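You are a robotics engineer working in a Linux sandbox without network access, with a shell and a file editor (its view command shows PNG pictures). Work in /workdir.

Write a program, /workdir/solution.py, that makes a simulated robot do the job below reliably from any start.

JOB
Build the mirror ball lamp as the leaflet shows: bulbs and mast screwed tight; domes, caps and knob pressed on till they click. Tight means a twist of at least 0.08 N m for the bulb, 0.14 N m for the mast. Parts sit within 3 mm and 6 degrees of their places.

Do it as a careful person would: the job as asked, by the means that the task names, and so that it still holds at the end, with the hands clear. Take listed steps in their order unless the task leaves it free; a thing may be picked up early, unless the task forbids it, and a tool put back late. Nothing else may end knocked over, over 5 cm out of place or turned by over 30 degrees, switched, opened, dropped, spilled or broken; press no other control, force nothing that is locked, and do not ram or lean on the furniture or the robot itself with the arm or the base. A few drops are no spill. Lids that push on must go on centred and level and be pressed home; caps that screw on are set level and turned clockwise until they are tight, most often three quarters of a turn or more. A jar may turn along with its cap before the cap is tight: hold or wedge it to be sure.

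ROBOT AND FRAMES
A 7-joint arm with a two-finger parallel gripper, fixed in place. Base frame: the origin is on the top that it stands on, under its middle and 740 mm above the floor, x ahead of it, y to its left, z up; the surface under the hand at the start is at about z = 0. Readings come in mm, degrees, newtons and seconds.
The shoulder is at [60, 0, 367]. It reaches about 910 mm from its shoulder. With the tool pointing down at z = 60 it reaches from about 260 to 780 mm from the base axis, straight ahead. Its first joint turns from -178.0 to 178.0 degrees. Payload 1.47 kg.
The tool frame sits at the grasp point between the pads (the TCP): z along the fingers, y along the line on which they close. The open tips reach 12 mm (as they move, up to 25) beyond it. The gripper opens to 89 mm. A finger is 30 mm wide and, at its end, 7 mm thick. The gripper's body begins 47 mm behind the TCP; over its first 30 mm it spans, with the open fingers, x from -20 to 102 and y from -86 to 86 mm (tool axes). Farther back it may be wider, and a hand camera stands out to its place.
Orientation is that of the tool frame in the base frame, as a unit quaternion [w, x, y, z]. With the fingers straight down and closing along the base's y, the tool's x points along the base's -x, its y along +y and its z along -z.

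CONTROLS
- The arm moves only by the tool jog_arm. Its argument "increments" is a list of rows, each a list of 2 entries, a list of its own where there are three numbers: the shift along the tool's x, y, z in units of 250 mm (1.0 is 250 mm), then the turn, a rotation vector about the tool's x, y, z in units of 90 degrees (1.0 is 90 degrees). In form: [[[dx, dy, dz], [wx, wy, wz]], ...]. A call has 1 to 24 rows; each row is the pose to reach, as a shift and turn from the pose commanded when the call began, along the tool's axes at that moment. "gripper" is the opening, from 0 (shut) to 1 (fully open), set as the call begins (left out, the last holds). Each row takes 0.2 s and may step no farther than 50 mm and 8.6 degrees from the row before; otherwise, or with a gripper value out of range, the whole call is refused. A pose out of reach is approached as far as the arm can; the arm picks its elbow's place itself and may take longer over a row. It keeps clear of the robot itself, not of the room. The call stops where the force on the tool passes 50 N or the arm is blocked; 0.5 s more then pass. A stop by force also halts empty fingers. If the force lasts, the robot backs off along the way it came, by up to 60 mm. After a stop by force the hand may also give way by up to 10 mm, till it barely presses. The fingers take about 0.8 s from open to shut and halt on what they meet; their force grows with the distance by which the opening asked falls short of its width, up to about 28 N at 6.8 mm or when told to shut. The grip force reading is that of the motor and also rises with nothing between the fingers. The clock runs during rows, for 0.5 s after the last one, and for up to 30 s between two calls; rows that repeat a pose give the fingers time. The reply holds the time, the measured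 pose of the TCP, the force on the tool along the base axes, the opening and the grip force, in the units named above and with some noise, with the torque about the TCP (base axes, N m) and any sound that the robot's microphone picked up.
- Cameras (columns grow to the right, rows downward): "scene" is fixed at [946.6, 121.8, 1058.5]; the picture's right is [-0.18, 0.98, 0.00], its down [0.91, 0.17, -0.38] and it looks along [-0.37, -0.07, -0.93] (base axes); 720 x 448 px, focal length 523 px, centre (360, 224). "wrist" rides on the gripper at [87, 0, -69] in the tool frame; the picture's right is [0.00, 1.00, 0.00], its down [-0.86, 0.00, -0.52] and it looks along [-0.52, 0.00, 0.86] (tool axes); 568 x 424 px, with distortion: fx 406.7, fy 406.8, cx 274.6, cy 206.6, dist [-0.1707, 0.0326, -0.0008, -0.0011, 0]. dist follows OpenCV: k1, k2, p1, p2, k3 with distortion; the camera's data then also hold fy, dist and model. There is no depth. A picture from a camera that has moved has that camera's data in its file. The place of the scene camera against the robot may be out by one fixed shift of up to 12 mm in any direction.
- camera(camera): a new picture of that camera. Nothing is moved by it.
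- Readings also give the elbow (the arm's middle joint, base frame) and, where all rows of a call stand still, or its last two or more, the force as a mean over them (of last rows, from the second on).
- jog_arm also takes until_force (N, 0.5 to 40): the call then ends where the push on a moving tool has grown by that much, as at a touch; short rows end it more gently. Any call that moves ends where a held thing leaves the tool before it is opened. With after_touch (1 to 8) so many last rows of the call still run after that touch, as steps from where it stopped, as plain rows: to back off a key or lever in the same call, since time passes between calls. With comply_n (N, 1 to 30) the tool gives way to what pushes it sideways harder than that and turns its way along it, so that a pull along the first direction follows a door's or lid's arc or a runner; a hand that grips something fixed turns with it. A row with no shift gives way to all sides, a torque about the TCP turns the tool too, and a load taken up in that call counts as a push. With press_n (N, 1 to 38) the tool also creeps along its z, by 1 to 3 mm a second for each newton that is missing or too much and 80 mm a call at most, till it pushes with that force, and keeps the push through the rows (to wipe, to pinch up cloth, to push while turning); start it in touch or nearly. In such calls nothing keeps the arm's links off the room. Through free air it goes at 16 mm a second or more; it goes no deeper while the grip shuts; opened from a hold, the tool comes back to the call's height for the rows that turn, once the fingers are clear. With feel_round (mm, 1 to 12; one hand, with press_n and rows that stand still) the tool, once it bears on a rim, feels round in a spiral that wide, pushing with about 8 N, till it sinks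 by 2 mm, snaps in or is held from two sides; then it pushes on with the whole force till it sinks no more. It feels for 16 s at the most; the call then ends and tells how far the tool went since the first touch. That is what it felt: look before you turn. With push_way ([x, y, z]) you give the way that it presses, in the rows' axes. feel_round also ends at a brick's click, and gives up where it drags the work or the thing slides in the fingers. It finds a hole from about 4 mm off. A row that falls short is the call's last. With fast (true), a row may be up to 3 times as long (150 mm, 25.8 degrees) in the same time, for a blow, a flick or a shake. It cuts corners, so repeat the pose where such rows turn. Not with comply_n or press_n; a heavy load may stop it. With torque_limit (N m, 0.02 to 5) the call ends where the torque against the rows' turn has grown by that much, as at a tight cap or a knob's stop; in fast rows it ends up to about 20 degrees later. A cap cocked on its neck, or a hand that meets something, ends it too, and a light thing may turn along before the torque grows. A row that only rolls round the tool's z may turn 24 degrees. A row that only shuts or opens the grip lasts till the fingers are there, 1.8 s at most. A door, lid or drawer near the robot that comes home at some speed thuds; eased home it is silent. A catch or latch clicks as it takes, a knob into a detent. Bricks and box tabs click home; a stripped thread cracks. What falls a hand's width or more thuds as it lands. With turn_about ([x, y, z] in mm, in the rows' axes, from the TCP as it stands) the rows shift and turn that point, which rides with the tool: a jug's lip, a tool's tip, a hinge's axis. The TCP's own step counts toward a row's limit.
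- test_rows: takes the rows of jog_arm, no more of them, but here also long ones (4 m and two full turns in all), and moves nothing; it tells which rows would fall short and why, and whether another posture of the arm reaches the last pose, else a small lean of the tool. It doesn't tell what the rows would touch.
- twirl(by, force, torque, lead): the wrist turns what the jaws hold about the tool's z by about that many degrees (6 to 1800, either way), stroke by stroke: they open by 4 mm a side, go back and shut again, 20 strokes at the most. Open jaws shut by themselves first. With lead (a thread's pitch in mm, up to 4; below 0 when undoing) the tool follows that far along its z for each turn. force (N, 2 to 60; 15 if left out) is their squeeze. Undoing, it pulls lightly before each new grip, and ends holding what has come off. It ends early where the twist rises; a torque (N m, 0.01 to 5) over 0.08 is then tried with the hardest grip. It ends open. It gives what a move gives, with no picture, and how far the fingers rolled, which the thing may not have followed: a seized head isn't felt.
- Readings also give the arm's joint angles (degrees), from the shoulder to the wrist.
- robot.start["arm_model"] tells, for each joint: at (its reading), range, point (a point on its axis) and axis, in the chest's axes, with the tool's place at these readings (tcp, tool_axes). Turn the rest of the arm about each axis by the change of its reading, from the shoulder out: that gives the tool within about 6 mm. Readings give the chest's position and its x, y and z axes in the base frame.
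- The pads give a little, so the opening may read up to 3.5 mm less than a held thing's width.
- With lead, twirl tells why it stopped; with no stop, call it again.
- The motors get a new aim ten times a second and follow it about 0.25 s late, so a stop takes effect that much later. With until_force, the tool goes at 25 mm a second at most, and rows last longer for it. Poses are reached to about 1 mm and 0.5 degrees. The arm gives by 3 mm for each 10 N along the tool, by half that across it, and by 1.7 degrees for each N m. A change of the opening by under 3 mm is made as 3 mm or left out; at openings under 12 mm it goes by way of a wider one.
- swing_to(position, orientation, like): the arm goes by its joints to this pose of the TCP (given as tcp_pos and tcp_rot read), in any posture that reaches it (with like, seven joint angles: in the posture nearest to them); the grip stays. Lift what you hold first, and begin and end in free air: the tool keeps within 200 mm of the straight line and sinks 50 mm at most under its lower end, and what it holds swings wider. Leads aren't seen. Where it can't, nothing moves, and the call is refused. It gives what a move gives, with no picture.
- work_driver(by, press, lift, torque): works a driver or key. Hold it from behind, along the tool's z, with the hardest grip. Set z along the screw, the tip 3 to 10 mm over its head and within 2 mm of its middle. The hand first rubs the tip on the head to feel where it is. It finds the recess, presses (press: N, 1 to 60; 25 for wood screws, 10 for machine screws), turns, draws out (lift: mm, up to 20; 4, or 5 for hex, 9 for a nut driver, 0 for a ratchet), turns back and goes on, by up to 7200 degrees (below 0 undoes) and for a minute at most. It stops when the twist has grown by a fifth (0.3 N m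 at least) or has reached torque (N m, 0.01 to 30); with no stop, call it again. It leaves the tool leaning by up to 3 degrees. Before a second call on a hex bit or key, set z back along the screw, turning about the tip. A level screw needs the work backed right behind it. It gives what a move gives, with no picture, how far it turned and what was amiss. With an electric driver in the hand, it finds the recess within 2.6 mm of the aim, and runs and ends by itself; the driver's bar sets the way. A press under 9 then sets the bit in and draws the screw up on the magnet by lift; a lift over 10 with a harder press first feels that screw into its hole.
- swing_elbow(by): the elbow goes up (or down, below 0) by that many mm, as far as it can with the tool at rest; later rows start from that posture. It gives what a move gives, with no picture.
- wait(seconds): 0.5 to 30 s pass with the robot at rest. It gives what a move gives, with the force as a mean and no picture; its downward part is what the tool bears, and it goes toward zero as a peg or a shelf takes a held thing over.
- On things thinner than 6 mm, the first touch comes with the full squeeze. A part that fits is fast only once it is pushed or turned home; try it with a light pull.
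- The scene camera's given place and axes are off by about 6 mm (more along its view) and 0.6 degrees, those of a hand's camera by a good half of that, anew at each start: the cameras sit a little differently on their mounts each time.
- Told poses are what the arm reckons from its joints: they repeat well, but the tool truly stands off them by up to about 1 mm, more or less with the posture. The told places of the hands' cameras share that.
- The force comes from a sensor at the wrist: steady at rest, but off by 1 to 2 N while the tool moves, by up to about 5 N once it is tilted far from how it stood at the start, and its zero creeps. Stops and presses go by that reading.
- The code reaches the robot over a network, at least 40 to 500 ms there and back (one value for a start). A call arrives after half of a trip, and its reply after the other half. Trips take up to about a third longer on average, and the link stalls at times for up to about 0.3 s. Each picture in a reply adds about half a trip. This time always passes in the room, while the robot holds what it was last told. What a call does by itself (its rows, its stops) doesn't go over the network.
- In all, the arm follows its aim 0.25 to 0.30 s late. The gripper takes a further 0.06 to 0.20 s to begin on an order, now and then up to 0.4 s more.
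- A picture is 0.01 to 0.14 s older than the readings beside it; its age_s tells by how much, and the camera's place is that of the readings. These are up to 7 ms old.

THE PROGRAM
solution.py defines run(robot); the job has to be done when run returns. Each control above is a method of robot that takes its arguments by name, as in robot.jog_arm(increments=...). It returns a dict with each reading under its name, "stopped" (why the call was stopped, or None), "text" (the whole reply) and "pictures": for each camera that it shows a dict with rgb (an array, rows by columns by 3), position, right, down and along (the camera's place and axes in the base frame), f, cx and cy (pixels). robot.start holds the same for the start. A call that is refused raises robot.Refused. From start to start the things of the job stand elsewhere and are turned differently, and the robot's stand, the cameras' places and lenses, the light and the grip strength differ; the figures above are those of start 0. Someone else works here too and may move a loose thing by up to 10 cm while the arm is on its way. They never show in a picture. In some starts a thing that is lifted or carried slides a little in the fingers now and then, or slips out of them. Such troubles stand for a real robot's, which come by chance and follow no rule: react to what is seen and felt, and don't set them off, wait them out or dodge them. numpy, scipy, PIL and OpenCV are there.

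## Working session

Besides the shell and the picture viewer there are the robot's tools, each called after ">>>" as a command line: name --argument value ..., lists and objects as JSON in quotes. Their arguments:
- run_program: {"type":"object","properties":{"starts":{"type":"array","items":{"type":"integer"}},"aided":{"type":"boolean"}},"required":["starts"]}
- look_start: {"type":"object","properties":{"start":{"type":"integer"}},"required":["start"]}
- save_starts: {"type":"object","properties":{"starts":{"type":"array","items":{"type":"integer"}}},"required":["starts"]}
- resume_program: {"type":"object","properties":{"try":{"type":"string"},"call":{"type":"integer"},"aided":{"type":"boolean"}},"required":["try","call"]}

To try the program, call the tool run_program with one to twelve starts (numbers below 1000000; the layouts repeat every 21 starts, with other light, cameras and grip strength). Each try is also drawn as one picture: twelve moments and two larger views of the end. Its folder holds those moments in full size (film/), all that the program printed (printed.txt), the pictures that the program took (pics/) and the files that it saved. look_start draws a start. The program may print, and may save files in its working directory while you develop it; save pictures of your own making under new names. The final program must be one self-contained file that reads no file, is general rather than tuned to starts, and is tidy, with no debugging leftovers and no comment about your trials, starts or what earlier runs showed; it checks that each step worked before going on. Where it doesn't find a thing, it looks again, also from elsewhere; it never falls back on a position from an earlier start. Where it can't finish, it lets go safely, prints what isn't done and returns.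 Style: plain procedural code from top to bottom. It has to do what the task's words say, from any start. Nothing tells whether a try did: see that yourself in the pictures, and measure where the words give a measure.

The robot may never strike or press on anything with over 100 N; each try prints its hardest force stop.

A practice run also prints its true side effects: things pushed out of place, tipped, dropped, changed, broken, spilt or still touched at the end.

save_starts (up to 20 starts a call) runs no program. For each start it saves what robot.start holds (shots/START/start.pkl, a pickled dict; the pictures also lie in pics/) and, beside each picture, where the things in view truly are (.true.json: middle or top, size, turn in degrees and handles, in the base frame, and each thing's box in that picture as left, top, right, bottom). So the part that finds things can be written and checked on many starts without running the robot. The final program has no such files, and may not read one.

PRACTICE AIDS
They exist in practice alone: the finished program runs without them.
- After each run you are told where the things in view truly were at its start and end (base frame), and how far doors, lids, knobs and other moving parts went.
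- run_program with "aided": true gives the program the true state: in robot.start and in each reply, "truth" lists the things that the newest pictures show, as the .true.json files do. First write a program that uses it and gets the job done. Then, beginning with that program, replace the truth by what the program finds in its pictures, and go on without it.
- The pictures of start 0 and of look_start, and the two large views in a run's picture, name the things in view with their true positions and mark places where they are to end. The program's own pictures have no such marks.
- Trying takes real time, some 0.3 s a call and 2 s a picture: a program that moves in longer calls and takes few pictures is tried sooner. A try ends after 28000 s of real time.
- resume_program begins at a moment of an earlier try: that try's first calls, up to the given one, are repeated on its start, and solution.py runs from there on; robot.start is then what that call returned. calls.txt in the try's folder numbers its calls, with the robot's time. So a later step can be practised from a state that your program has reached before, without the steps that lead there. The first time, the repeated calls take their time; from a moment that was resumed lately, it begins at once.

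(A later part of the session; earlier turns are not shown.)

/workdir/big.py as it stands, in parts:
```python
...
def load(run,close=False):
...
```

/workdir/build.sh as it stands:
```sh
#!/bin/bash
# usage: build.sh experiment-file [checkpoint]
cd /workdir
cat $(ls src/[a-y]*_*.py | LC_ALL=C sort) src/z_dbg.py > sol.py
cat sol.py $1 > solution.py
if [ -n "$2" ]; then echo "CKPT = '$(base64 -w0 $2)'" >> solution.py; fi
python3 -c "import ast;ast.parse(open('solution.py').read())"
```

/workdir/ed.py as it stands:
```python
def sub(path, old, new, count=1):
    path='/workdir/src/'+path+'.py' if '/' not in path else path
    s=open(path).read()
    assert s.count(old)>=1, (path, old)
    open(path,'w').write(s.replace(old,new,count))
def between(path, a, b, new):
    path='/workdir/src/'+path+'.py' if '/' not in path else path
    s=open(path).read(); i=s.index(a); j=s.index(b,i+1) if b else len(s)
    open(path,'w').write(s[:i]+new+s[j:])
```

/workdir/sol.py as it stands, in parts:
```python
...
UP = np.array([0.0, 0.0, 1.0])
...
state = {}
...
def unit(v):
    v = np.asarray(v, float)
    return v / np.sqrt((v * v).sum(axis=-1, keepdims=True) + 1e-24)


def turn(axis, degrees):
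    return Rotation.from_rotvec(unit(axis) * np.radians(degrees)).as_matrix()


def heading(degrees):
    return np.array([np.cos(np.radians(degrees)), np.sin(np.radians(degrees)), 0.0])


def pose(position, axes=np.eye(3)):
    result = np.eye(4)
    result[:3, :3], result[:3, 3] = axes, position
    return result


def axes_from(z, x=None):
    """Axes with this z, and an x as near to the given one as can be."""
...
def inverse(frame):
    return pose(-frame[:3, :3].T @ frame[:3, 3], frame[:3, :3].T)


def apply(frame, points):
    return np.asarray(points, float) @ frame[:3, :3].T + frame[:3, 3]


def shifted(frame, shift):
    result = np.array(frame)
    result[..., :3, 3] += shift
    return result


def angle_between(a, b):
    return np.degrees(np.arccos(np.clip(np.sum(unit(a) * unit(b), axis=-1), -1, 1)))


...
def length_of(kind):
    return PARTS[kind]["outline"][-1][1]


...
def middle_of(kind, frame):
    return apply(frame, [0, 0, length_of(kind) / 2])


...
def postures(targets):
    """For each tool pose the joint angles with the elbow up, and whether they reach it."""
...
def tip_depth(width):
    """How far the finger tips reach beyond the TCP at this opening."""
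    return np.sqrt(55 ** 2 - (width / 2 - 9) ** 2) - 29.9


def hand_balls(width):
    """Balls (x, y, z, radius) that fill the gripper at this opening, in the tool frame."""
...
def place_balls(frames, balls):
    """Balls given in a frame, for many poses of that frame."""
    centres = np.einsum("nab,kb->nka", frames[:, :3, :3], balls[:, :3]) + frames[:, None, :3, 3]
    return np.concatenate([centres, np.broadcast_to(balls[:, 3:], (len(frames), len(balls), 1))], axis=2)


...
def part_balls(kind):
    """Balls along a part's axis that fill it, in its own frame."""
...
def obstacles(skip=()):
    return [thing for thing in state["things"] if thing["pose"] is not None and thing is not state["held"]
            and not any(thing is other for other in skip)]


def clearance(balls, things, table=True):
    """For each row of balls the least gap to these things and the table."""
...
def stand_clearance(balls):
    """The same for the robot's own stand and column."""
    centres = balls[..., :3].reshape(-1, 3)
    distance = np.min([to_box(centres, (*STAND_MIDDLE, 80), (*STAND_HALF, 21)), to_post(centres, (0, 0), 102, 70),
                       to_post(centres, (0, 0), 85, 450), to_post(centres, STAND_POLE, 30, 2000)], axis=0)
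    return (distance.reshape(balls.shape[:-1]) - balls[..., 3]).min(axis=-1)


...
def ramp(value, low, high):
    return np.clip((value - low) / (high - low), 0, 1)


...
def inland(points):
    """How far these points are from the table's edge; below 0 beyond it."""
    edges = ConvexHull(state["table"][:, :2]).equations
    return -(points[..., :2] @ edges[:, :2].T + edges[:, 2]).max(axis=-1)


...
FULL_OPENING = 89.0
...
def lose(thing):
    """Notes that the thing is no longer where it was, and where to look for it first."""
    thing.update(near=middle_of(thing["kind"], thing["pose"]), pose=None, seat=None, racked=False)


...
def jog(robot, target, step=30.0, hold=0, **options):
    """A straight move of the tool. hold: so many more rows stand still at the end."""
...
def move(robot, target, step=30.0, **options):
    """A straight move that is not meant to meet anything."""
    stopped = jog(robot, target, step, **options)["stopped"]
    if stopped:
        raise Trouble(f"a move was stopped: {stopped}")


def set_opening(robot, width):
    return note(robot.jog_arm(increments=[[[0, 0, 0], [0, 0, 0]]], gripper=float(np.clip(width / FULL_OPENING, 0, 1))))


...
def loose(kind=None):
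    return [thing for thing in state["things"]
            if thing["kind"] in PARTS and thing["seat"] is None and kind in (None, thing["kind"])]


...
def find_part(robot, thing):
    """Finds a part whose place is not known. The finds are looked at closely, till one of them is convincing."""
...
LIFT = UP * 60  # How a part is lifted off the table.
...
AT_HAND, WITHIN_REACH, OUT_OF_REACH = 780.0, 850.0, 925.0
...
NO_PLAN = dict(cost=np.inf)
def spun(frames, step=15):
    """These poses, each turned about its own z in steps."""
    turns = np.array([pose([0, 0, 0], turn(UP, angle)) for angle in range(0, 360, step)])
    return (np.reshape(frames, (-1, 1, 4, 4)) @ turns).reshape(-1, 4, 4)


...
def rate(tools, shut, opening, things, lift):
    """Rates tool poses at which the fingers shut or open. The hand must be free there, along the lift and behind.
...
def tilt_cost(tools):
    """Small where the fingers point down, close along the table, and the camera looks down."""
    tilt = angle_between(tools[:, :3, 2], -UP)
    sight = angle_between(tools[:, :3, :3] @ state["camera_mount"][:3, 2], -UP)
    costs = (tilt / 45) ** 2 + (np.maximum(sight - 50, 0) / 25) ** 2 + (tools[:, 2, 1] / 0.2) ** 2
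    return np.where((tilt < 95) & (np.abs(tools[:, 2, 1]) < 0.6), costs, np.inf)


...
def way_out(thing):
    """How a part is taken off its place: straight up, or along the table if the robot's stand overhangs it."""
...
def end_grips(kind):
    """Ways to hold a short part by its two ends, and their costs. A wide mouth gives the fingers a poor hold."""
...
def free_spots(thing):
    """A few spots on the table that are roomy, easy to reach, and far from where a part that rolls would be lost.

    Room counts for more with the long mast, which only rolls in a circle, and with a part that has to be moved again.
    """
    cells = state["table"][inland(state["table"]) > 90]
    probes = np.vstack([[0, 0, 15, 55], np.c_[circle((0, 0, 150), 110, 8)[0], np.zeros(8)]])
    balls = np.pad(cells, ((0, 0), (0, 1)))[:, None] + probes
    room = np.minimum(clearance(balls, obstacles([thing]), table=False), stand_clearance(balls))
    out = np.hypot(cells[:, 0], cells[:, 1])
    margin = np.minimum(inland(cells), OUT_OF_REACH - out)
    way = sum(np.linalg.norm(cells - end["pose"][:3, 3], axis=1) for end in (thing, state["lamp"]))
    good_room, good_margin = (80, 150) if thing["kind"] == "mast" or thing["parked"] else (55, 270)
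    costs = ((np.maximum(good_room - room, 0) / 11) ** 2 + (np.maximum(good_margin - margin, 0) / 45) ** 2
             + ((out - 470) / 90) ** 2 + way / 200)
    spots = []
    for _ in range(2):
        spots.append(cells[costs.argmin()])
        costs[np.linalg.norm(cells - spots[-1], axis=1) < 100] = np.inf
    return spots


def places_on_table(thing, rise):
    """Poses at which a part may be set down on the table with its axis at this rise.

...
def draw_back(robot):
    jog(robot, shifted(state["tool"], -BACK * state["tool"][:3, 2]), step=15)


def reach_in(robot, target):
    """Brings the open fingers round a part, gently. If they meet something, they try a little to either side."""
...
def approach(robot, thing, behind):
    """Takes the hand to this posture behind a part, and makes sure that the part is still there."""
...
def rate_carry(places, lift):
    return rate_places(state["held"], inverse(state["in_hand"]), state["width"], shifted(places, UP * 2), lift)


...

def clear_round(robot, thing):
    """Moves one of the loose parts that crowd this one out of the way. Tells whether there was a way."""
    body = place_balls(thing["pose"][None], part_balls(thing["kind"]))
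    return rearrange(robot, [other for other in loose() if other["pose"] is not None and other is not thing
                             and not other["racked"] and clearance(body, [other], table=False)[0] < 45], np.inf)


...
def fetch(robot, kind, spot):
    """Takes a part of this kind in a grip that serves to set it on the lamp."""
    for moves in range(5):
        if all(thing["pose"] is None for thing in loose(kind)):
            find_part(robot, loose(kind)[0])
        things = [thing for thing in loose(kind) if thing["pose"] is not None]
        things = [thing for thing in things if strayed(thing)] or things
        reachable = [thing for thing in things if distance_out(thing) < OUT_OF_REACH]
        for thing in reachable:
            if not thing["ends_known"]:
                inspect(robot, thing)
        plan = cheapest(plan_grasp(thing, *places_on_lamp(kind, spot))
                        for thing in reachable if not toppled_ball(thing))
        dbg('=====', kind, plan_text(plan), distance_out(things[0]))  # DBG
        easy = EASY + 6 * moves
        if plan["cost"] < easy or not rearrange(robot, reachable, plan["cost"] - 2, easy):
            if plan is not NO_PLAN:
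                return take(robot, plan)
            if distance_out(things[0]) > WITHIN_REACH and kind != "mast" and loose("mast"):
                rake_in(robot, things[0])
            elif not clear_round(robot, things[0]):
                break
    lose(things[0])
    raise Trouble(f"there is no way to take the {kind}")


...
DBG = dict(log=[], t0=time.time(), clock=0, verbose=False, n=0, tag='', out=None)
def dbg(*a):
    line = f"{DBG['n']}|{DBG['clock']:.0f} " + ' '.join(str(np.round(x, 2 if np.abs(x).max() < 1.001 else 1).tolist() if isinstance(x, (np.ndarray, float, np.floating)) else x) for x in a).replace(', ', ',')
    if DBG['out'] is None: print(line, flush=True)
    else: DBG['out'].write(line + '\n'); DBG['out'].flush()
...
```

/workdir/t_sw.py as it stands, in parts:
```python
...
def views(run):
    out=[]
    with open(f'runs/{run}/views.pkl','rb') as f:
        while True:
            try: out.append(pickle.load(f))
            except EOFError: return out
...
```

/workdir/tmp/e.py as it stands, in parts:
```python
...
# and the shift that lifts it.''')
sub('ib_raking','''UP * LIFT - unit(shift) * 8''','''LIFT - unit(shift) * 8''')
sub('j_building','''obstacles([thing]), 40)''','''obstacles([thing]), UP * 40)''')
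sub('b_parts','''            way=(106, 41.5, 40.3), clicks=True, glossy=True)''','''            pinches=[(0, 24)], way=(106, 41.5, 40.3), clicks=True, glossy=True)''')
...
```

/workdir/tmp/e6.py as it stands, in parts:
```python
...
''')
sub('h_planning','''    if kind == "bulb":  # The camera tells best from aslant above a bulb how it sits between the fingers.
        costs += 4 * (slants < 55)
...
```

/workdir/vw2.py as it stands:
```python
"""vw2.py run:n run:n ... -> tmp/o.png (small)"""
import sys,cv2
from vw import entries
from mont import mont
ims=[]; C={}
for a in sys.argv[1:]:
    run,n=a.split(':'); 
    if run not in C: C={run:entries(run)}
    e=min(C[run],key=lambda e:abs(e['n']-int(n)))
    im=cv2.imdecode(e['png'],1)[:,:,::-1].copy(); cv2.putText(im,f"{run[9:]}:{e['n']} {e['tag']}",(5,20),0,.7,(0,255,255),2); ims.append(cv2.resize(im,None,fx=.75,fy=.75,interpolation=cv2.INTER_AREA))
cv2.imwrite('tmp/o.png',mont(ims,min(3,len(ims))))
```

```bash
cd /workdir; export PYTHONPATH=.:$PYTHONPATH; sed -n 1,111p src/b_parts.py; cat > tmp/t_226.py <<'EOF'
import pickle, numpy as np, time
import sol as s
from sol import *
n, st = pickle.load(open("runs/049_start226/ckpt_718.pkl", "rb"))
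state.update(st)
n, st = pickle.load(open("runs/049_start226/ckpt_706.pkl", "rb"))
for t in state["things"]:
    if t["kind"] == "yellow dome": d = t
print(d["pose"], d["near"])
EOF
python3 tmp/t_226.py; python3 vw2.py 049_start226:711 049_start226:714 049_start226:718 049_start226:709 2>&1 | tail -3; grep -n "yellow" runs/049_start226/dbg.txt | head -20 | cut -c1-200
```

```text
# ---------------------------------------------------------------- the kit

# Each part's frame has its origin in the middle of its foot and z along its axis, pointing up in the finished lamp.
# outline: (radius, height) from foot to top; grip: the heights between which the fingers may take it;
# pinches: other such heights, which only serve to get it out of a tight spot or to stand it up;
# mouth: radius of the opening in its foot; bore: (radius, height) of a hole that shows from above;
# way: the heights of its foot over the table where it meets the lamp, where the hand lets it go, and in the end;
# clicks: it has to be pressed on; faint: how well it still matches from a side where it mirrors the table.
DOME = dict(outline=[(25, 0), (25, 60), (23.2, 66.8), (18.3, 72.2), (9.2, 74.8)], grip=(25, 60), count=1, mouth=23.2,
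            pinches=[(0, 24)], way=(106, 41.5, 40.3), clicks=True, faint=0.3)
PARTS = {
    "fuse": dict(outline=[(3.1, 0), (3.1, 32)], grip=(20, 32), count=1, colour="white", way=(55, 46, 40.3)),
    "fuse top": dict(outline=[(3.1, 0), (3.1, 3)], count=0, colour="white"),  # What shows of a fuse in its holder.
    "knob": dict(outline=[(10.5, 0), (10.5, 17), (9.5, 18.5)], grip=(0, 17), count=1, colour="grey", mouth=3.6,
                 way=(55, 44, 43), clicks=True),
    "fuse cap": dict(outline=[(12, 0), (12, 26.5)], grip=(0, 26), count=1, colour="orange", mouth=8.6,
                     way=(72.5, 50, 48.8), clicks=True),
    "reflector": dict(outline=[(19.4, 0), (19.4, 15)], grip=(0, 15), count=4, colour="grey", mouth=11.4,
                      bore=(11.4, 2), way=(64.5, 48, 48)),
    "bulb": dict(outline=[(3.2, 0), (6.3, 2.7), (6.5, 16.8), (12.8, 30.2), (12.8, 50), (9.2, 55.2), (4, 57.8)],
                 grip=(30.5, 49.5), count=4, colour="grey", way=(64.5, 55.3, 48.3)),
    "mast": dict(outline=[(15, 0), (15, 21), (7, 21), (7, 45), (3, 45), (3, 160)], grip=(24, 45), count=1,
                 pinches=[(0, 21)], colour="grey", way=(60, 51.3, 48)),
    "blue dome": dict(DOME, colour="blue"),
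    "green dome": dict(DOME, colour="green"),
    "yellow dome": dict(DOME, colour="yellow"),
    "red dome": dict(DOME, colour="red"),
    "collar": dict(outline=[(16, 0), (16, 13)], grip=(0, 13), count=1, colour="yellow", mouth=3.5, bore=(3.5, 12),
                   way=(208, 147, 92.5)),
    "ball": dict(outline=[(12, 0), (20, 4), (32.5, 15), (38.2, 27.5), (39, 38), (38.2, 47.3), (32.3, 60.5),
                          (20.3, 71.5), (10, 75), (10, 90)], grip=(76, 90), count=1, colour="grey", mouth=3.5,
                 pinches=[(28, 48)], bore=(3.5, 90), way=(208, 105, 105), faint=0.42),
    "top cap": dict(outline=[(8, 0), (8, 16), (7, 17.5)], grip=(0, 17), count=1, colour="purple", mouth=3.6,
                    way=(208, 198, 197), clicks=True),
}
MAST_NUT = (0, 21)
BALL_MIDDLE = 38.0

# Places on the lamp's base, in its own frame.
SOCKETS = {"blue": (-70, 55), "green": (70, 55), "yellow": (70, -55), "red": (-70, -55)}
HOLDER, SHAFT, STUD = (0, 68), (0, -68), (0, 0)
PLATE_HALF, PLATE_TOP, SOCKET_TOP = (110, 95), 40.3, 64.5

# The steps of the leaflet: which part goes where.
STEPS = ([("fuse", HOLDER), ("knob", SHAFT), ("fuse cap", HOLDER)]
         + [(kind, spot) for kind in ("reflector", "bulb") for spot in SOCKETS.values()] + [("mast", STUD)]
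         + [(f"{colour} dome", spot) for colour, spot in SOCKETS.items()]
         + [("collar", STUD), ("ball", STUD), ("top cap", STUD)])

# The wooden rack, in a frame under the fuse's hole.
RACK_HOLES = [(-61 - 58.0 * i, 0) for i in range(4)]
RACK_MIDDLE, RACK_HALF, RACK_TOP = -117.5, (142.5, 25.0), 18.0

FLOORS = {"lamp": PLATE_TOP, "rack": RACK_TOP}  # What else than the table a part may fall on.

# The plate of the robot's stand, and the pole on it.
STAND_MIDDLE, STAND_HALF, STAND_POLE = (-17.5, 42), (152.5, 170), (-130, 170)

# The leaflet leans back from its lower edge.
LEAFLET_HALF_WIDTH, LEAFLET_BACK, LEAFLET_TOP = 211.0, 149.0, 259.0


def length_of(kind):
    return PARTS[kind]["outline"][-1][1]


def radius_of(kind, height=None):
    """The part's radius at these heights (0 beyond its ends), or its largest."""
    radii, heights = np.array(PARTS[kind]["outline"], float).T
    return radii.max() if height is None else np.interp(height, heights + 1e-3 * np.arange(len(radii)), radii, 0, 0)


def grip_width(kind, grip=None):
    return 2 * radius_of(kind, np.mean(grip or PARTS[kind]["grip"]))


def grip_point(kind, frame):
    return apply(frame, UP * np.mean(PARTS[kind]["grip"]))


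def middle_of(kind, frame):
    return apply(frame, [0, 0, length_of(kind) / 2])


def resting_pose(kind, spot, rise, yaw):
    """The part on the table with its middle over spot, its axis pointing to yaw and rising by that angle."""
    up, along = np.sin(np.radians(rise)), np.cos(np.radians(rise))
    axis = heading(yaw) * along + UP * up
    outline = np.array(PARTS[kind]["outline"][2 if kind == "bulb" and 0 < rise < 45 else 0:], float)
    foot = np.array([spot[0], spot[1], 0.0]) - axis * [1, 1, 0] * length_of(kind) / 2
    return pose(foot + UP * (outline[:, 0] * along - outline[:, 1] * up).max(), axes_from(axis))


def resting_rises(kind, fallen):
    """The slopes of the axis at which a part is laid out, or may come to rest after a fall."""
    if kind == "bulb":
        return [-2, 22]
    if kind == "mast":
        return [-4.3, 90]
    if kind == "fuse":
        return [0, 90]
    if not fallen:
        return [90, 0] if "dome" in kind else [90]
    return [90, 0] if kind == "collar" else [90, -28] if kind == "ball" else [90, 0, -90]


def leaning_rises(kind):
    """The slopes at which it may lean on something else."""
    return [] if kind in ("ball", "fuse") else [-16, 10, 22] if kind == "mast" else [-60, -30, 30, 60]


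None [445.01685043 568.33277038  24.93716023]
7:31|53 assign yellow dome [0.67]
192:445|993 refit yellow dome [-0.27,-0.61,-0.07] turn 0.96 score 0.75 of 0.67 err -
193:445|993 near yellow dome 791.5
195:449|1000 refit yellow dome [-0.27,-0.15,0.1] turn 0.3 score 0.81 of 0.67 err -
196:453|1009 grip yellow dome 50.3 expected 50.0 F [-0.4,0.2,0.7]
198:454|1010 TROUBLE the yellow dome slipped out of the fingers
200:458|1017 assign yellow dome [0.51] [444.6,568.5,25.0] err -
201:464|1025 close yellow dome 0.81 [444.7,568.2,25.0] err -
202:464|1025 found yellow dome 0.81 [444.7,568.2,25.0] err -
295:706|1450 checkpoint before 14 yellow dome
296:706|1450 ===== yellow dome NONE 721.6
299:706|1450 TROUBLE there is no way to take the yellow dome
301:711|1465 assign yellow dome [0.6] [445.4,568.3,25.0] err -
302:718|1475 close yellow dome 0.83 [445.0,568.3,24.9] err -
303:718|1475 found yellow dome 0.83 [445.0,568.3,24.9] err -
304:718|1475 ===== yellow dome NONE 721.8
307:718|1475 TROUBLE there is no way to take the yellow dome
309:723|1488 assign yellow dome [0.58] [444.6,568.7,25.0] err -
310:730|1498 close yellow dome 0.8 [445.0,568.3,25.0] err -
311:730|1498 found yellow dome 0.8 [445.0,568.3,25.0] err -
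```

View /workdir/tmp/o.png

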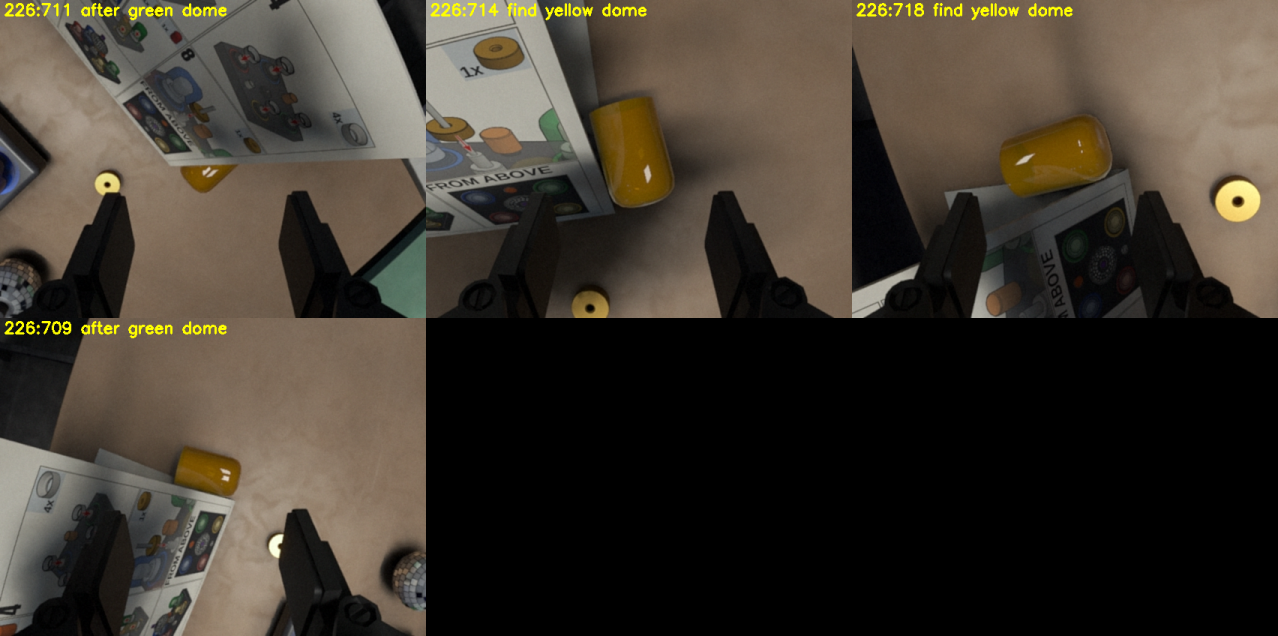

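```bash
cd /workdir; export PYTHONPATH=.:$PYTHONPATH; cat > tmp/t_226.py <<'EOF'
import pickle, numpy as np, time
import sol as s
from sol import *
np.set_printoptions(suppress=True, linewidth=200)
es = []
with open("runs/049_start226/views.pkl", "rb") as f:
    while True:
        try: e = pickle.load(f)
        except EOFError: break
        if e["n"] == 693 or 690 < e["n"] < 707: es.append(e)
state.update(es[-1]["state"])
d = loose("yellow dome")[0]
L = state["leaflet"]["pose"]
print("in leaflet frame", np.round(inverse(L) @ d["pose"], 2), "leaflet", np.round(L, 2), "robot in leaflet", apply(inverse(L), [0,0,0]))
others = obstacles([d]); lift = way_out(d); print(lift)
grips, gc = end_grips(d["kind"])
grasps = (spun(np.eye(4), 10) @ grips[:, None]).reshape(-1, 4, 4)
tools = d["pose"] @ grasps
costs = np.repeat(gc, 36) + tilt_cost(tools)
width = length_of(d["kind"])
for spare in (14, 9, 5):
    opening = min(width + spare, FULL_OPENING)
    ok = np.flatnonzero(np.isfinite(costs))
    T = tools[ok]
    narrow, wide = hand_balls(width), hand_balls(opening)
    balls = place_balls(T, np.vstack([narrow, wide]))
    gaps = clearance(balls, others)
    reach = postures(T)[1]
    liftgap = clearance(place_balls(shifted(T, lift), narrow), others)
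    body = clearance(place_balls(T, wide[wide[:, 3] > 10]), others)
    r = rate(T, width, opening, others, lift)[1]
    print(spare, len(ok), (gaps > 0.8).sum(), ((gaps > 0.8) & reach).sum(), ((gaps > 0.8) & reach & (liftgap > 0.8)).sum(), ((gaps > 0.8) & reach & (liftgap > 0.8) & (body > 2)).sum(), np.isfinite(r).sum(), costs.min(), costs[ok][np.isfinite(r)].min() if np.isfinite(r).any() else None)
    good = (gaps > 0.8)
    for i in np.flatnonzero(good)[np.argsort(costs[ok][good])][:60:4]:
        print("   cost %.1f tilt %.0f z_in_leaflet %s x %s gap %.1f reach %d lift %.1f body %.1f rate %.1f" % (costs[ok][i], angle_between(T[i,:3,2], -UP), np.round(L[:3,:3].T @ T[i,:3,2], 1), np.round(L[:3,:3].T @ T[i,:3,0], 1), gaps[i], reach[i], liftgap[i], body[i], r[i]))
EOF
python3 tmp/t_226.py
```

```text
in leaflet frame [[  0.    -1.     0.09 227.54]
 [ -0.    -0.09  -1.    81.85]
 [  1.     0.    -0.    19.36]
 [  0.     0.     0.     1.  ]] leaflet [[  0.78  -0.63  -0.01 293.25]
 [  0.63   0.78   0.   388.55]
 [  0.    -0.     1.     4.98]
 [  0.     0.     0.     1.  ]] robot in leaflet [-472.25881028 -118.11462484   -3.51068686]
[ 0.  0. 60.]
14 760 79 0 0 0 0 8.104763515187306 None
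   cost 9.2 tilt 10 z_in_leaflet [-0.2 -0.  -1. ] x [-1.  -0.1  0.2] gap 1.1 reach 0 lift 4.3 body 1.1 rate inf
   cost 9.7 tilt 10 z_in_leaflet [-0.2 -0.  -1. ] x [-1.  -0.1  0.2] gap 1.2 reach 0 lift 1.4 body 4.7 rate inf
   cost 9.9 tilt 20 z_in_leaflet [-0.3 -0.  -0.9] x [ 0.9  0.1 -0.3] gap 0.8 reach 0 lift 1.1 body 2.7 rate inf
   cost 10.6 tilt 20 z_in_leaflet [-0.3 -0.  -0.9] x [-0.9 -0.1  0.3] gap 4.6 reach 0 lift 4.8 body 7.7 rate inf
   cost 11.1 tilt 30 z_in_leaflet [-0.5 -0.  -0.9] x [ 0.9  0.1 -0.5] gap 4.1 reach 0 lift 4.4 body 22.0 rate inf
   cost 11.6 tilt 10 z_in_leaflet [-0.2 -0.  -1. ] x [-1.  -0.1  0.2] gap 1.7 reach 0 lift 2.0 body 6.1 rate inf
   cost 11.8 tilt 20 z_in_leaflet [-0.3 -0.  -0.9] x [ 0.9  0.1 -0.3] gap 1.9 reach 0 lift 2.1 body 4.0 rate inf
   cost 12.2 tilt 60 z_in_leaflet [-0.9 -0.1 -0.5] x [-0.5 -0.   0.9] gap 2.0 reach 0 lift 4.1 body 16.5 rate inf
   cost 12.4 tilt 10 z_in_leaflet [-0.2 -0.  -1. ] x [-1.  -0.1  0.2] gap 5.5 reach 0 lift 5.9 body 5.5 rate inf
   cost 12.8 tilt 30 z_in_leaflet [-0.5 -0.  -0.9] x [-0.9 -0.1  0.5] gap 5.7 reach 0 lift 5.9 body 10.7 rate inf
   cost 13.1 tilt 60 z_in_leaflet [-0.9 -0.1 -0.5] x [-0.5 -0.   0.9] gap 2.5 reach 0 lift 2.7 body 24.9 rate inf
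   cost 13.7 tilt 70 z_in_leaflet [-0.9 -0.1 -0.3] x [-0.3 -0.   0.9] gap 4.2 reach 0 lift 4.5 body 5.2 rate inf
   cost 14.1 tilt 60 z_in_leaflet [-0.9 -0.1 -0.5] x [-0.5 -0.   0.9] gap 3.5 reach 0 lift 6.7 body 18.0 rate inf
   cost 15.2 tilt 20 z_in_leaflet [-0.3 -0.  -0.9] x [-0.9 -0.1  0.3] gap 2.5 reach 0 lift 2.8 body 10.9 rate inf
   cost 15.7 tilt 30 z_in_leaflet [-0.5 -0.  -0.9] x [ 0.9  0.1 -0.5] gap 3.2 reach 0 lift 3.5 body 21.0 rate inf
9 760 79 0 0 0 0 8.104763515187306 None
   cost 9.2 tilt 10 z_in_leaflet [-0.2 -0.  -1. ] x [-1.  -0.1  0.2] gap 1.1 reach 0 lift 4.3 body 1.1 rate inf
   cost 9.7 tilt 10 z_in_leaflet [-0.2 -0.  -1. ] x [-1.  -0.1  0.2] gap 1.2 reach 0 lift 1.4 body 4.7 rate inf
   cost 9.9 tilt 20 z_in_leaflet [-0.3 -0.  -0.9] x [ 0.9  0.1 -0.3] gap 0.8 reach 0 lift 1.1 body 2.7 rate inf
   cost 10.6 tilt 20 z_in_leaflet [-0.3 -0.  -0.9] x [-0.9 -0.1  0.3] gap 4.6 reach 0 lift 4.8 body 7.7 rate inf
   cost 11.1 tilt 30 z_in_leaflet [-0.5 -0.  -0.9] x [ 0.9  0.1 -0.5] gap 4.1 reach 0 lift 4.4 body 22.0 rate inf
   cost 11.6 tilt 10 z_in_leaflet [-0.2 -0.  -1. ] x [-1.  -0.1  0.2] gap 1.7 reach 0 lift 2.0 body 6.1 rate inf
   cost 11.8 tilt 20 z_in_leaflet [-0.3 -0.  -0.9] x [ 0.9  0.1 -0.3] gap 1.9 reach 0 lift 2.1 body 4.0 rate inf
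   cost 12.2 tilt 60 z_in_leaflet [-0.9 -0.1 -0.5] x [-0.5 -0.   0.9] gap 2.0 reach 0 lift 4.1 body 16.5 rate inf
   cost 12.4 tilt 10 z_in_leaflet [-0.2 -0.  -1. ] x [-1.  -0.1  0.2] gap 5.5 reach 0 lift 5.9 body 5.5 rate inf
   cost 12.8 tilt 30 z_in_leaflet [-0.5 -0.  -0.9] x [-0.9 -0.1  0.5] gap 5.7 reach 0 lift 5.9 body 10.7 rate inf
   cost 13.1 tilt 60 z_in_leaflet [-0.9 -0.1 -0.5] x [-0.5 -0.   0.9] gap 2.5 reach 0 lift 2.7 body 24.9 rate inf
   cost 13.7 tilt 70 z_in_leaflet [-0.9 -0.1 -0.3] x [-0.3 -0.   0.9] gap 4.2 reach 0 lift 4.5 body 5.2 rate inf
   cost 14.1 tilt 60 z_in_leaflet [-0.9 -0.1 -0.5] x [-0.5 -0.   0.9] gap 3.5 reach 0 lift 6.7 body 18.0 rate inf
   cost 15.2 tilt 20 z_in_leaflet [-0.3 -0.  -0.9] x [-0.9 -0.1  0.3] gap 2.5 reach 0 lift 2.8 body 10.9 rate inf
   cost 15.7 tilt 30 z_in_leaflet [-0.5 -0.  -0.9] x [ 0.9  0.1 -0.5] gap 3.2 reach 0 lift 3.5 body 21.0 rate inf
5 760 79 0 0 0 0 8.104763515187306 None
   cost 9.2 tilt 10 z_in_leaflet [-0.2 -0.  -1. ] x [-1.  -0.1  0.2] gap 1.1 reach 0 lift 4.3 body 1.1 rate inf
   cost 9.7 tilt 10 z_in_leaflet [-0.2 -0.  -1. ] x [-1.  -0.1  0.2] gap 1.2 reach 0 lift 1.4 body 4.7 rate inf
   cost 9.9 tilt 20 z_in_leaflet [-0.3 -0.  -0.9] x [ 0.9  0.1 -0.3] gap 0.8 reach 0 lift 1.1 body 2.7 rate inf
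   cost 10.6 tilt 20 z_in_leaflet [-0.3 -0.  -0.9] x [-0.9 -0.1  0.3] gap 4.6 reach 0 lift 4.8 body 7.7 rate inf
   cost 11.1 tilt 30 z_in_leaflet [-0.5 -0.  -0.9] x [ 0.9  0.1 -0.5] gap 4.1 reach 0 lift 4.4 body 22.0 rate inf
   cost 11.6 tilt 10 z_in_leaflet [-0.2 -0.  -1. ] x [-1.  -0.1  0.2] gap 1.7 reach 0 lift 2.0 body 6.1 rate inf
   cost 11.8 tilt 20 z_in_leaflet [-0.3 -0.  -0.9] x [ 0.9  0.1 -0.3] gap 1.9 reach 0 lift 2.1 body 4.0 rate inf
   cost 12.2 tilt 60 z_in_leaflet [-0.9 -0.1 -0.5] x [-0.5 -0.   0.9] gap 2.0 reach 0 lift 4.1 body 16.5 rate inf
   cost 12.4 tilt 10 z_in_leaflet [-0.2 -0.  -1. ] x [-1.  -0.1  0.2] gap 5.5 reach 0 lift 5.9 body 5.5 rate inf
   cost 12.8 tilt 30 z_in_leaflet [-0.5 -0.  -0.9] x [-0.9 -0.1  0.5] gap 5.7 reach 0 lift 5.9 body 10.7 rate inf
   cost 13.1 tilt 60 z_in_leaflet [-0.9 -0.1 -0.5] x [-0.5 -0.   0.9] gap 2.5 reach 0 lift 2.7 body 24.9 rate inf
   cost 13.7 tilt 70 z_in_leaflet [-0.9 -0.1 -0.3] x [-0.3 -0.   0.9] gap 4.2 reach 0 lift 4.5 body 5.2 rate inf
   cost 14.1 tilt 60 z_in_leaflet [-0.9 -0.1 -0.5] x [-0.5 -0.   0.9] gap 3.5 reach 0 lift 6.7 body 18.0 rate inf
   cost 15.2 tilt 20 z_in_leaflet [-0.3 -0.  -0.9] x [-0.9 -0.1  0.3] gap 2.5 reach 0 lift 2.8 body 10.9 rate inf
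   cost 15.7 tilt 30 z_in_leaflet [-0.5 -0.  -0.9] x [ 0.9  0.1 -0.5] gap 3.2 reach 0 lift 3.5 body 21.0 rate inf
```

```bash
cd /workdir; cat src/f_motion.py; grep -n "def hand_balls" -A28 src/c_arm.py; grep -n "def inland" -A14 src/e_finding.py; grep -n "def axes_from" -A8 src/a_head.py; grep -n "def tip_depth" -A5 src/*.py
```

```text
# ---------------------------------------------------------------- moving

FULL_OPENING = 89.0
CARRY_PIECE = 50.0
JOINT_WEIGHTS = np.array([1, 1, 0.7, 0.8, 0.5, 0.5, 0.25])  # How much each joint's turn moves the hand.


def lose(thing):
    """Notes that the thing is no longer where it was, and where to look for it first."""
    thing.update(near=middle_of(thing["kind"], thing["pose"]), pose=None, seat=None, racked=False)


def note(reply):
    """Keeps the readings of a reply. They also tell when a held part is gone."""
    w, x, y, z = reply["tcp_rot"]
    state.update(tool=pose(reply["tcp_pos"], Rotation.from_quat([x, y, z, w]).as_matrix()),
                 joints=np.array(reply["joint angles"], float), width=min(reply["width"], FULL_OPENING),
                 force=np.array(reply["ft_force"], float), torque=np.array(reply["ft_torque"], float))
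    dbg_reply(reply)  # DBG
    thing = state["held"]
    if thing:
        thing["pose"] = state["tool"] @ state["in_hand"]
        if state["width"] < 1.2 or "left the tool" in str(reply["stopped"]):
            state["held"] = None
            lose(thing)
            raise Trouble(f"the {thing['kind']} slipped out of the fingers")
    return reply


def rows_to(target, step):
    """Rows for jog_arm that lead straight to this pose."""
    move = inverse(state["tool"]) @ target
    shift, twist = move[:3, 3], turn_vector(move[:3, :3])
    count = int(max(np.linalg.norm(shift) / step, np.linalg.norm(twist) / 8)) + 1
    shares = np.arange(1, count + 1) / count
    return [[(share * shift / 250).tolist(), (share * twist / 90).tolist()] for share in shares]


def jog(robot, target, step=30.0, hold=0, **options):
    """A straight move of the tool. hold: so many more rows stand still at the end."""
    state["swung"] = False
    for _ in range(8):
        rows = rows_to(target, step)
        reply = note(robot.jog_arm(increments=(rows + rows[-1:] * hold)[:24], **options))
        if len(rows) <= 24 or reply["stopped"]:
            break
    return reply


def move(robot, target, step=30.0, **options):
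    """A straight move that is not meant to meet anything."""
    stopped = jog(robot, target, step, **options)["stopped"]
    if stopped:
        raise Trouble(f"a move was stopped: {stopped}")


def set_opening(robot, width):
    return note(robot.jog_arm(increments=[[[0, 0, 0], [0, 0, 0]]], gripper=float(np.clip(width / FULL_OPENING, 0, 1))))


def settle(robot, target, within=0.3):
    """Moves warily to the pose, and again as long as the tool reads off it sideways."""
    for _ in range(4):
        move(robot, target, step=5, until_force=8)
        if np.linalg.norm((state["tool"] - target)[:2, 3]) < within:
            break


def rest(robot):
    """The force and the torque that the sensor reads while the tool stands still."""
    note(robot.wait(seconds=0.5))
    return state["force"], state["torque"]


def ease(robot, unloaded, push=0.0):
    """Gives way to the forces on the tool till it only pushes down by so much (below 0: pulls up)."""
    for _ in range(6):
        excess = state["force"] - unloaded - UP * push
        if np.abs(excess).max() < 1.8:
            break
        jog(robot, shifted(state["tool"], np.clip(excess * [0.13, 0.13, 0.3], -5, 5)), hold=1)


def swing(robot, joints, halvings=3):
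    """Goes by the joints to this posture. A way that the robot refuses is halved.

    Only out of a posture that no swing has led to, a short piece is gone straight instead.
    """
    target = tool_poses(joints[None])[0]
    x, y, z, w = Rotation.from_matrix(target[:3, :3]).as_quat().tolist()
    try:
        reply = robot.swing_to(position=target[:3, 3].tolist(), orientation=[w, x, y, z], like=joints.tolist())
        if reply["stopped"]:  # A sudden stop leaves the arm swaying.
            dbg_reply(reply)  # DBG
            reply = dict(robot.wait(seconds=1.5), stopped=reply["stopped"])
        state["swung"] = True
        note(reply)
    except robot.Refused as refusal:
        dbg('swing refused', halvings, state["joints"], joints, refusal)  # DBG
        if halvings:
            swing(robot, (state["joints"] + joints) / 2, halvings - 1)
            return swing(robot, joints, halvings - 1)
        if state["swung"]:
            raise Trouble(f"the arm can't swing there: {refusal}") from refusal
        reply = jog(robot, target)
    if reply["stopped"]:
        raise Trouble(f"the arm was stopped on its way: {reply['stopped']}")


def leg_is_free(start, end, gaps, caution):
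    """Whether the arm passes clear of everything as it goes by the joints from one posture to another.

    The room that is asked for grows from what the two ends have, by caution mm for each degree of the way.
    """
    sweep = np.abs(end - start) @ JOINT_WEIGHTS
    shares = np.linspace(0, 1, int(sweep / 3) + 4)
    first, last = np.minimum(gaps, 8 + 17 * caution) - 3
    needed = np.minimum(45, np.minimum(first + caution * sweep * shares, last + caution * sweep * (1 - shares)))
    return (posture_clearance(start + shares[:, None] * (end - start)) >= needed).all()


def route(start, end, caution, scatter=0):
    """Postures that lead clear of everything to the end posture, over higher ones where need be; else None.

    scatter: so many more postures round each end, picked at random, may serve as well.
    """
    ends = np.array([start, end])
    if leg_is_free(start, end, posture_clearance(ends), caution):
        return [end]
    tools = tool_poses(ends)
    lifted = [shifted(tools, UP * height - tools[:, :3, 2] * back)
              for height, back in ((50, 0), (120, 0), (220, 0), (340, 0), (0, 70), (70, 70))]
    nodes, reached = solve_joints(np.vstack(lifted), np.tile(ends, (len(lifted), 1)), settle=0)
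    hubs = [(q[0], -5, 0, 110, 0, 75, q[6]) for q in ends] + [(q[0], -10, 0, 85, 0, 70, q[6]) for q in ends]
    raised = [q - (0, shoulder, 0, elbow, 0, 0, 0) for q in ends
              for shoulder, elbow in ((15, 0), (35, 0), (0, 25), (20, 25), (40, 45))]
    raised += [ends.mean(axis=0) - (0, shoulder, 0, 0, 0, 0, 0) for shoulder in (6, 12, 20)]
    raised += list(np.random.default_rng(len(state["shunned"])).normal(np.repeat(ends, scatter, axis=0), 14))
    nodes = np.vstack([nodes[reached], hubs, np.clip(raised, *state["joint_range"].T + [[5], [-5]])])
    nodes = np.vstack([ends, nodes[posture_clearance(nodes) > 20]])
    gaps, spots = posture_clearance(nodes), tool_poses(nodes)[:, :3, 3]
    costs = 40 + np.abs(nodes[:, None] - nodes) @ JOINT_WEIGHTS + np.linalg.norm(spots[:, None] - spots, axis=2) / 2
    checked = set()
    while True:
        distances, before = dijkstra(costs, indices=0, return_predecessors=True)
        if not np.isfinite(distances[1]):
            return None
        way = [1]
        while way[0]:
            way.insert(0, before[way[0]])
        legs = [leg for leg in zip(way, way[1:]) if leg not in checked]
        if not legs:
            return list(nodes[way[1:]])
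        for i, j in legs:
            checked.add((i, j))
            if not leg_is_free(nodes[i], nodes[j], gaps[[i, j]], caution):
                costs[i, j] = np.inf


def follow(robot, joints):
    """Goes by the joints to this posture, in pieces so short that the tool stays near a straight line.

    With a part in the hand they are shorter still, so that the hand never gathers the speed to fling it.
    """
    start = state["joints"]
    tools = tool_poses(start + np.linspace(0, 1, 9)[:, None] * (joints - start))[:, :3, 3]
    bulge = np.linalg.norm(tools - np.linspace(tools[0], tools[-1], 9), axis=1).max()
    sink = min(tools[0, 2], tools[-1, 2]) - tools[:, 2].min()
    length = np.linalg.norm(np.diff(tools, axis=0), axis=1).sum()
    pieces = int(max(np.sqrt(max(bulge / 130, sink / 30)), length / CARRY_PIECE if state["held"] else 0)) + 1
    for share in np.arange(1, pieces + 1) / pieces:
        swing(robot, start + share * (joints - start))


def travel(robot, joints):
    """Takes the arm through free air to this posture."""
    start = state["joints"]
    way = route(start, joints, 1.0) or route(start, joints, 0.25) or route(start, joints, 0.25, 80)
    try:
        if not way:
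            raise Trouble("there is no free way for the arm")
        for goal in way:
            follow(robot, goal)
        if np.abs(state["tool"] - tool_poses(joints[None])[0])[:3, 3].max() > 15:
            raise Trouble("the arm did not get there")
    except Trouble:
        state["shunned"].append(joints)
        raise


97:def hand_balls(width):
98-    """Balls (x, y, z, radius) that fill the gripper at this opening, in the tool frame."""
99-    tip, half = tip_depth(width), width / 2
100-    finger = [(x, half + 3.7, tip - 3.7, 3.9) for x in (-11.5, -6, 0, 6, 11.5)]
101-    finger += [(x, half + 4.2, tip - 11, 4.6) for x in (-11, -4, 4, 11)]
102-    finger += [(x, half + 6.5, tip - depth, 7) for x in (-9, 0, 9) for depth in (21, 32)]
103-    finger += [(x, half + 9, tip - 47, 11) for x in (-5, 5)]
104-    finger += [(0, half + 22, tip - 60, 11), (0, half + 31, tip - 78, 12), (0, half / 2 + 38, -82, 12)]
105-    body = [(0, y, -68, 23) for y in (9, 30)] + [(x, y, -95, 25) for x in (-5, 5) for y in (10, 28)]
106-    body += [(0, 13, -127, 37), (0, 44, -166, 13)] + [(-44, 7, z, 14) for z in (-92, -112)]
107-    one_side = np.array(finger + body, float)
108-    camera = [(92, 0, -79, 20), (68, 0, -100, 11), (50, 0, -113, 11)]
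109-    return np.vstack([one_side, one_side * [1, -1, 1, 1], camera])
110-
111-
112-def place_balls(frames, balls):
113-    """Balls given in a frame, for many poses of that frame."""
114-    centres = np.einsum("nab,kb->nka", frames[:, :3, :3], balls[:, :3]) + frames[:, None, :3, 3]
115-    return np.concatenate([centres, np.broadcast_to(balls[:, 3:], (len(frames), len(balls), 1))], axis=2)
116-
117-
118-def arm_balls(joints):
119-    frames, balls = link_frames(joints), state["link_balls"]
120-    return np.hstack([place_balls(frames[:, link - 1], balls[balls[:, 0] == link, 1:]) for link in (3, 4, 5, 6)])
121-
122-
99:def inland(points):
100-    """How far these points are from the table's edge; below 0 beyond it."""
101-    edges = ConvexHull(state["table"][:, :2]).equations
102-    return -(points[..., :2] @ edges[:, :2].T + edges[:, 2]).max(axis=-1)
103-
104-
105-def over(thing, points, margin=0.0):
106-    """Whether these points are above the lamp's base or the rack, or at most that far beyond its edge."""
107-    return distance_to(thing["kind"], apply(inverse(thing["pose"]), np.reshape(points, (-1, 3))) * [1, 1, 0]) < margin
108-
109-
110-def scan(view, kind, rise, floor, hidden, wanted):
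111-    """Rough poses at which the picture seems to show the part resting at this rise and height, best first.
112-
113-    wanted(points) tells which places count.
48:def axes_from(z, x=None):
49-    """Axes with this z, and an x as near to the given one as can be."""
50-    z = unit(z)
51-    if x is None:
52-        x = UP if abs(z[2]) < 0.7 else heading(0)
53-    x = unit(x - z * (x @ z))
54-    return np.array([x, z[[1, 2, 0]] * x[[2, 0, 1]] - z[[2, 0, 1]] * x[[1, 2, 0]], z]).T
55-
56-
src/c_arm.py:92:def tip_depth(width):
src/c_arm.py-93-    """How far the finger tips reach beyond the TCP at this opening."""
src/c_arm.py-94-    return np.sqrt(55 ** 2 - (width / 2 - 9) ** 2) - 29.9
src/c_arm.py-95-
src/c_arm.py-96-
src/c_arm.py-97-def hand_balls(width):
```

```bash
cd /workdir; export PYTHONPATH=.:$PYTHONPATH; cat > tmp/e2.py <<'EOF'
from ed import *
sub('ib_raking', '''def clear_round(robot, thing):''', '''def plan_shove(thing):
    """The best stroke of the shut fingers that pushes a part out of a corner, along its axis if it might roll."""
    frame, others = thing["pose"], obstacles([thing])
    body, middle = place_balls(frame[None], part_balls(thing["kind"])), middle_of(thing["kind"], frame)
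    leans = [(0, 0), *itertools.product((15, 30), range(0, 360, 45))]
    hands = spun([pose(middle * [1, 1, 0.5], axes_from(turn(heading(way), lean) @ -UP)) for lean, way in leans], 30)
    hands, best = hands @ pose(-UP * tip_depth(0)), NO_PLAN
    for yaw, length in itertools.product(range(0, 360, 20), (50, 100)):
        way = turn(UP, yaw) @ axes_from(UP, frame[:3, 2] + [1e-3, 0, 0])[:, 0]
        passing, end = body + np.outer(np.linspace(0, length, 9), [*way, 0])[:, None], middle + way * length
        room = np.minimum(clearance(passing, others, table=False), stand_clearance(passing))
        if room.min() < min(room[0], 3) - 1 or room[-1] < room[0] + 10 or inland(end) < min(inland(middle), 60):
            continue
        tools = hands
        for _ in range(30):
            tools = shifted(tools, -4 * way * (clearance(place_balls(tools, hand_balls(0)), [thing], False) < 6)[:, None])
        joints, costs = rate(tools, 0, 0, obstacles(), LIFT)
        costs += rate(tools, 0, 0, others, way * (length + 8))[1] + tilt_cost(tools) - room[-1] / 5
        costs += 8 * np.linalg.norm(np.cross(way, frame[:3, 2])) + 10 * ramp(np.linalg.norm(end[:2]), 700, AT_HAND)
        if costs.min() < best["cost"]:
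            best = dict(cost=costs.min(), tool=tools[costs.argmin()], behind=joints[costs.argmin(), 2],
                        shift=way * (length + 8))
    return best


def shove(robot, thing):
    """Pushes a part that the fingers can't get round to where it has more room. Tells whether there was a way."""
    plan = plan_shove(thing)
    dbg('shove', plan["cost"], plan.get("shift", 0))  # DBG
    if plan is NO_PLAN:
        return False
    set_opening(robot, 0)
    approach(robot, thing, plan["behind"])
    try:
        reach_in(robot, plan["tool"])
        move(robot, shifted(plan["tool"], plan["shift"]), step=4, until_force=6)
    finally:
        lose(thing)
        jog(robot, shifted(state["tool"], -6 * unit(plan["shift"])))
        draw_back(robot)
    find_part(robot, thing)
    return True


def clear_round(robot, thing):''')
sub('j_building', '''            elif not clear_round(robot, things[0]):''', '''            elif not (clear_round(robot, things[0]) or shove(robot, things[0])):''')
sub('h_planning', '''    spots = []
    for _ in range(2):
        spots.append(cells[costs.argmin()])
        costs[np.linalg.norm(cells - spots[-1], axis=1) < 100] = np.inf
    return spots
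''', '''    spots = []
    while len(spots) < 2:
        spot = cells[costs.argmin()]
        hands = spun(pose(spot + UP * 30, turn([0, 1, 0], 180)), 30)
        handy = np.isfinite(rate(hands, 50, 60, obstacles([thing]), LIFT)[1]).mean() > 0.6 or costs.min() > 1000
        spots += [spot] * handy
        costs[np.linalg.norm(cells - spot, axis=1) < (100 if handy else 30)] += 2000 if handy else 1000
    return spots
''')
EOF
python3 tmp/e2.py; ./build.sh empty.py; cp bak/final_047.py solution.py; grep -n "def shifted" -A6 src/a_head.py; cat > tmp/t_226b.py <<'EOF'
import pickle, numpy as np, time
import sol as s
from sol import *
np.set_printoptions(suppress=True, linewidth=200)
es = []
with open("runs/049_start226/views.pkl", "rb") as f:
    while True:
        try: e = pickle.load(f)
        except EOFError: break
        if e["n"] == 693 or 690 < e["n"] < 707: es.append(e)
state.update(es[-1]["state"])
d = loose("yellow dome")[0]
L = state["leaflet"]["pose"]
t = time.time(); p = plan_shove(d); print(time.time() - t, p)
if p is not NO_PLAN: print(np.round(inverse(L) @ p["tool"], 2), L[:3,:3].T @ p["shift"])
n, st = pickle.load(open("runs/049_start230/ckpt_474.pkl", "rb"))
state.update(st)
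t = time.time(); print(free_spots(state["held"]), time.time() - t)
print(rate_carry(places_on_table(state["held"], 0), LIFT)[1].min())
EOF
python3 tmp/t_226b.py
```

```text
65:def shifted(frame, shift):
66-    result = np.array(frame)
67-    result[..., :3, 3] += shift
68-    return result
69-
70-
71-def angle_between(a, b):
8.809257984161377 {'cost': inf}Traceback (most recent call last):
  File "/workdir/tmp/t_226b.py", line 18, in <module>
    t = time.time(); print(free_spots(state["held"]), time.time() - t)
                           ~~~~~~~~~~^^^^^^^^^^^^^^^
  File "/workdir/sol.py", line 1873, in free_spots
    spots += [spot] * handy
             ~~~~~~~^~~~~~~
TypeError: can't multiply sequence by non-int of type 'numpy.bool'
```

```bash
cd /workdir; export PYTHONPATH=.:$PYTHONPATH; cat > tmp/t_226c.py <<'EOF'
exec(open("tmp/t_226b.py").read().split("t = time.time()")[0])
thing = d
frame, others = thing["pose"], obstacles([thing])
body, middle = place_balls(frame[None], part_balls(thing["kind"])), middle_of(thing["kind"], frame)
leans = [(0, 0), *itertools.product((15, 30, 45), range(0, 360, 45))]
for hz in (0.5, 1.0, 1.4):
  hands = spun([pose(middle * [1, 1, hz], axes_from(turn(heading(way), lean) @ -UP)) for lean, way in leans], 30)
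  hands = hands @ pose(-UP * tip_depth(0))
  for yaw, length in itertools.product(range(0, 360, 20), (50, 100)):
    way = turn(UP, yaw) @ axes_from(UP, frame[:3, 2] + [1e-3, 0, 0])[:, 0]
    passing, end = body + np.outer(np.linspace(0, length, 9), [*way, 0])[:, None], middle + way * length
    room = np.minimum(clearance(passing, others, table=False), stand_clearance(passing))
    if room.min() < min(room[0], 3) - 1 or room[-1] < room[0] + 10 or inland(end) < min(inland(middle), 60):
        if hz == 0.5 and yaw in (0, 20, 340): print(yaw, length, "skip", np.round(room), inland(end))
        continue
    tools = hands
    for _ in range(30):
        tools = shifted(tools, -4 * way * (clearance(place_balls(tools, hand_balls(0)), [thing], False) < 6)[:, None])
    gaps = clearance(place_balls(tools, hand_balls(0)), obstacles())
    reach = postures(tools)[1]
    joints, costs = rate(tools, 0, 0, obstacles(), LIFT)
    c2 = rate(tools, 0, 0, others, way * (length + 8))[1]
    if (gaps > 0.8).any(): print(hz, yaw, length, np.round(room[[0,-1]]), "free", (gaps > 0.8).sum(), "reach", ((gaps > 0.8) & reach).sum(), np.isfinite(costs).sum(), np.isfinite(c2).sum(), np.isfinite(c2 + costs).sum())
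EOF
python3 tmp/t_226c.py
```

```text
0 50 skip [-10. -10.  -9.  -9.  -8.  -7.  -7.  -6.  -6.] 273.781451290275
0.5 0 100 [-10.  14.] free 22 reach 0 0 0 0
0.5 120 50 [-10.  31.] free 1 reach 0 0 0 0
0.5 120 100 [-10.  72.] free 1 reach 0 0 0 0
0.5 140 50 [-10.  19.] free 19 reach 4 2 0 0
0.5 140 100 [-10.  47.] free 19 reach 4 2 0 0
0.5 160 50 [-10.   3.] free 156 reach 96 78 0 0
0.5 160 100 [-10.  16.] free 156 reach 96 78 0 0
340 50 skip [-10. -12. -13. -15. -17. -18. -20. -21. -23.] 270.4500355717136
340 100 skip [-10. -13. -17. -20. -23. -24. -14.  -3.  -6.] 317.110052328523
1.0 0 100 [-10.  14.] free 25 reach 0 0 0 0
1.0 120 50 [-10.  31.] free 2 reach 0 0 0 0
1.0 120 100 [-10.  72.] free 2 reach 0 0 0 0
1.0 140 50 [-10.  19.] free 94 reach 56 49 0 0
1.0 140 100 [-10.  47.] free 94 reach 56 49 0 0
1.0 160 50 [-10.   3.] free 198 reach 128 110 2 2
1.0 160 100 [-10.  16.] free 198 reach 128 110 0 0
1.4 0 100 [-10.  14.] free 25 reach 0 0 0 0
1.4 140 50 [-10.  19.] free 126 reach 82 70 0 0
1.4 140 100 [-10.  47.] free 126 reach 82 70 0 0
1.4 160 50 [-10.   3.] free 203 reach 133 114 2 2
1.4 160 100 [-10.  16.] free 203 reach 133 114 0 0
```

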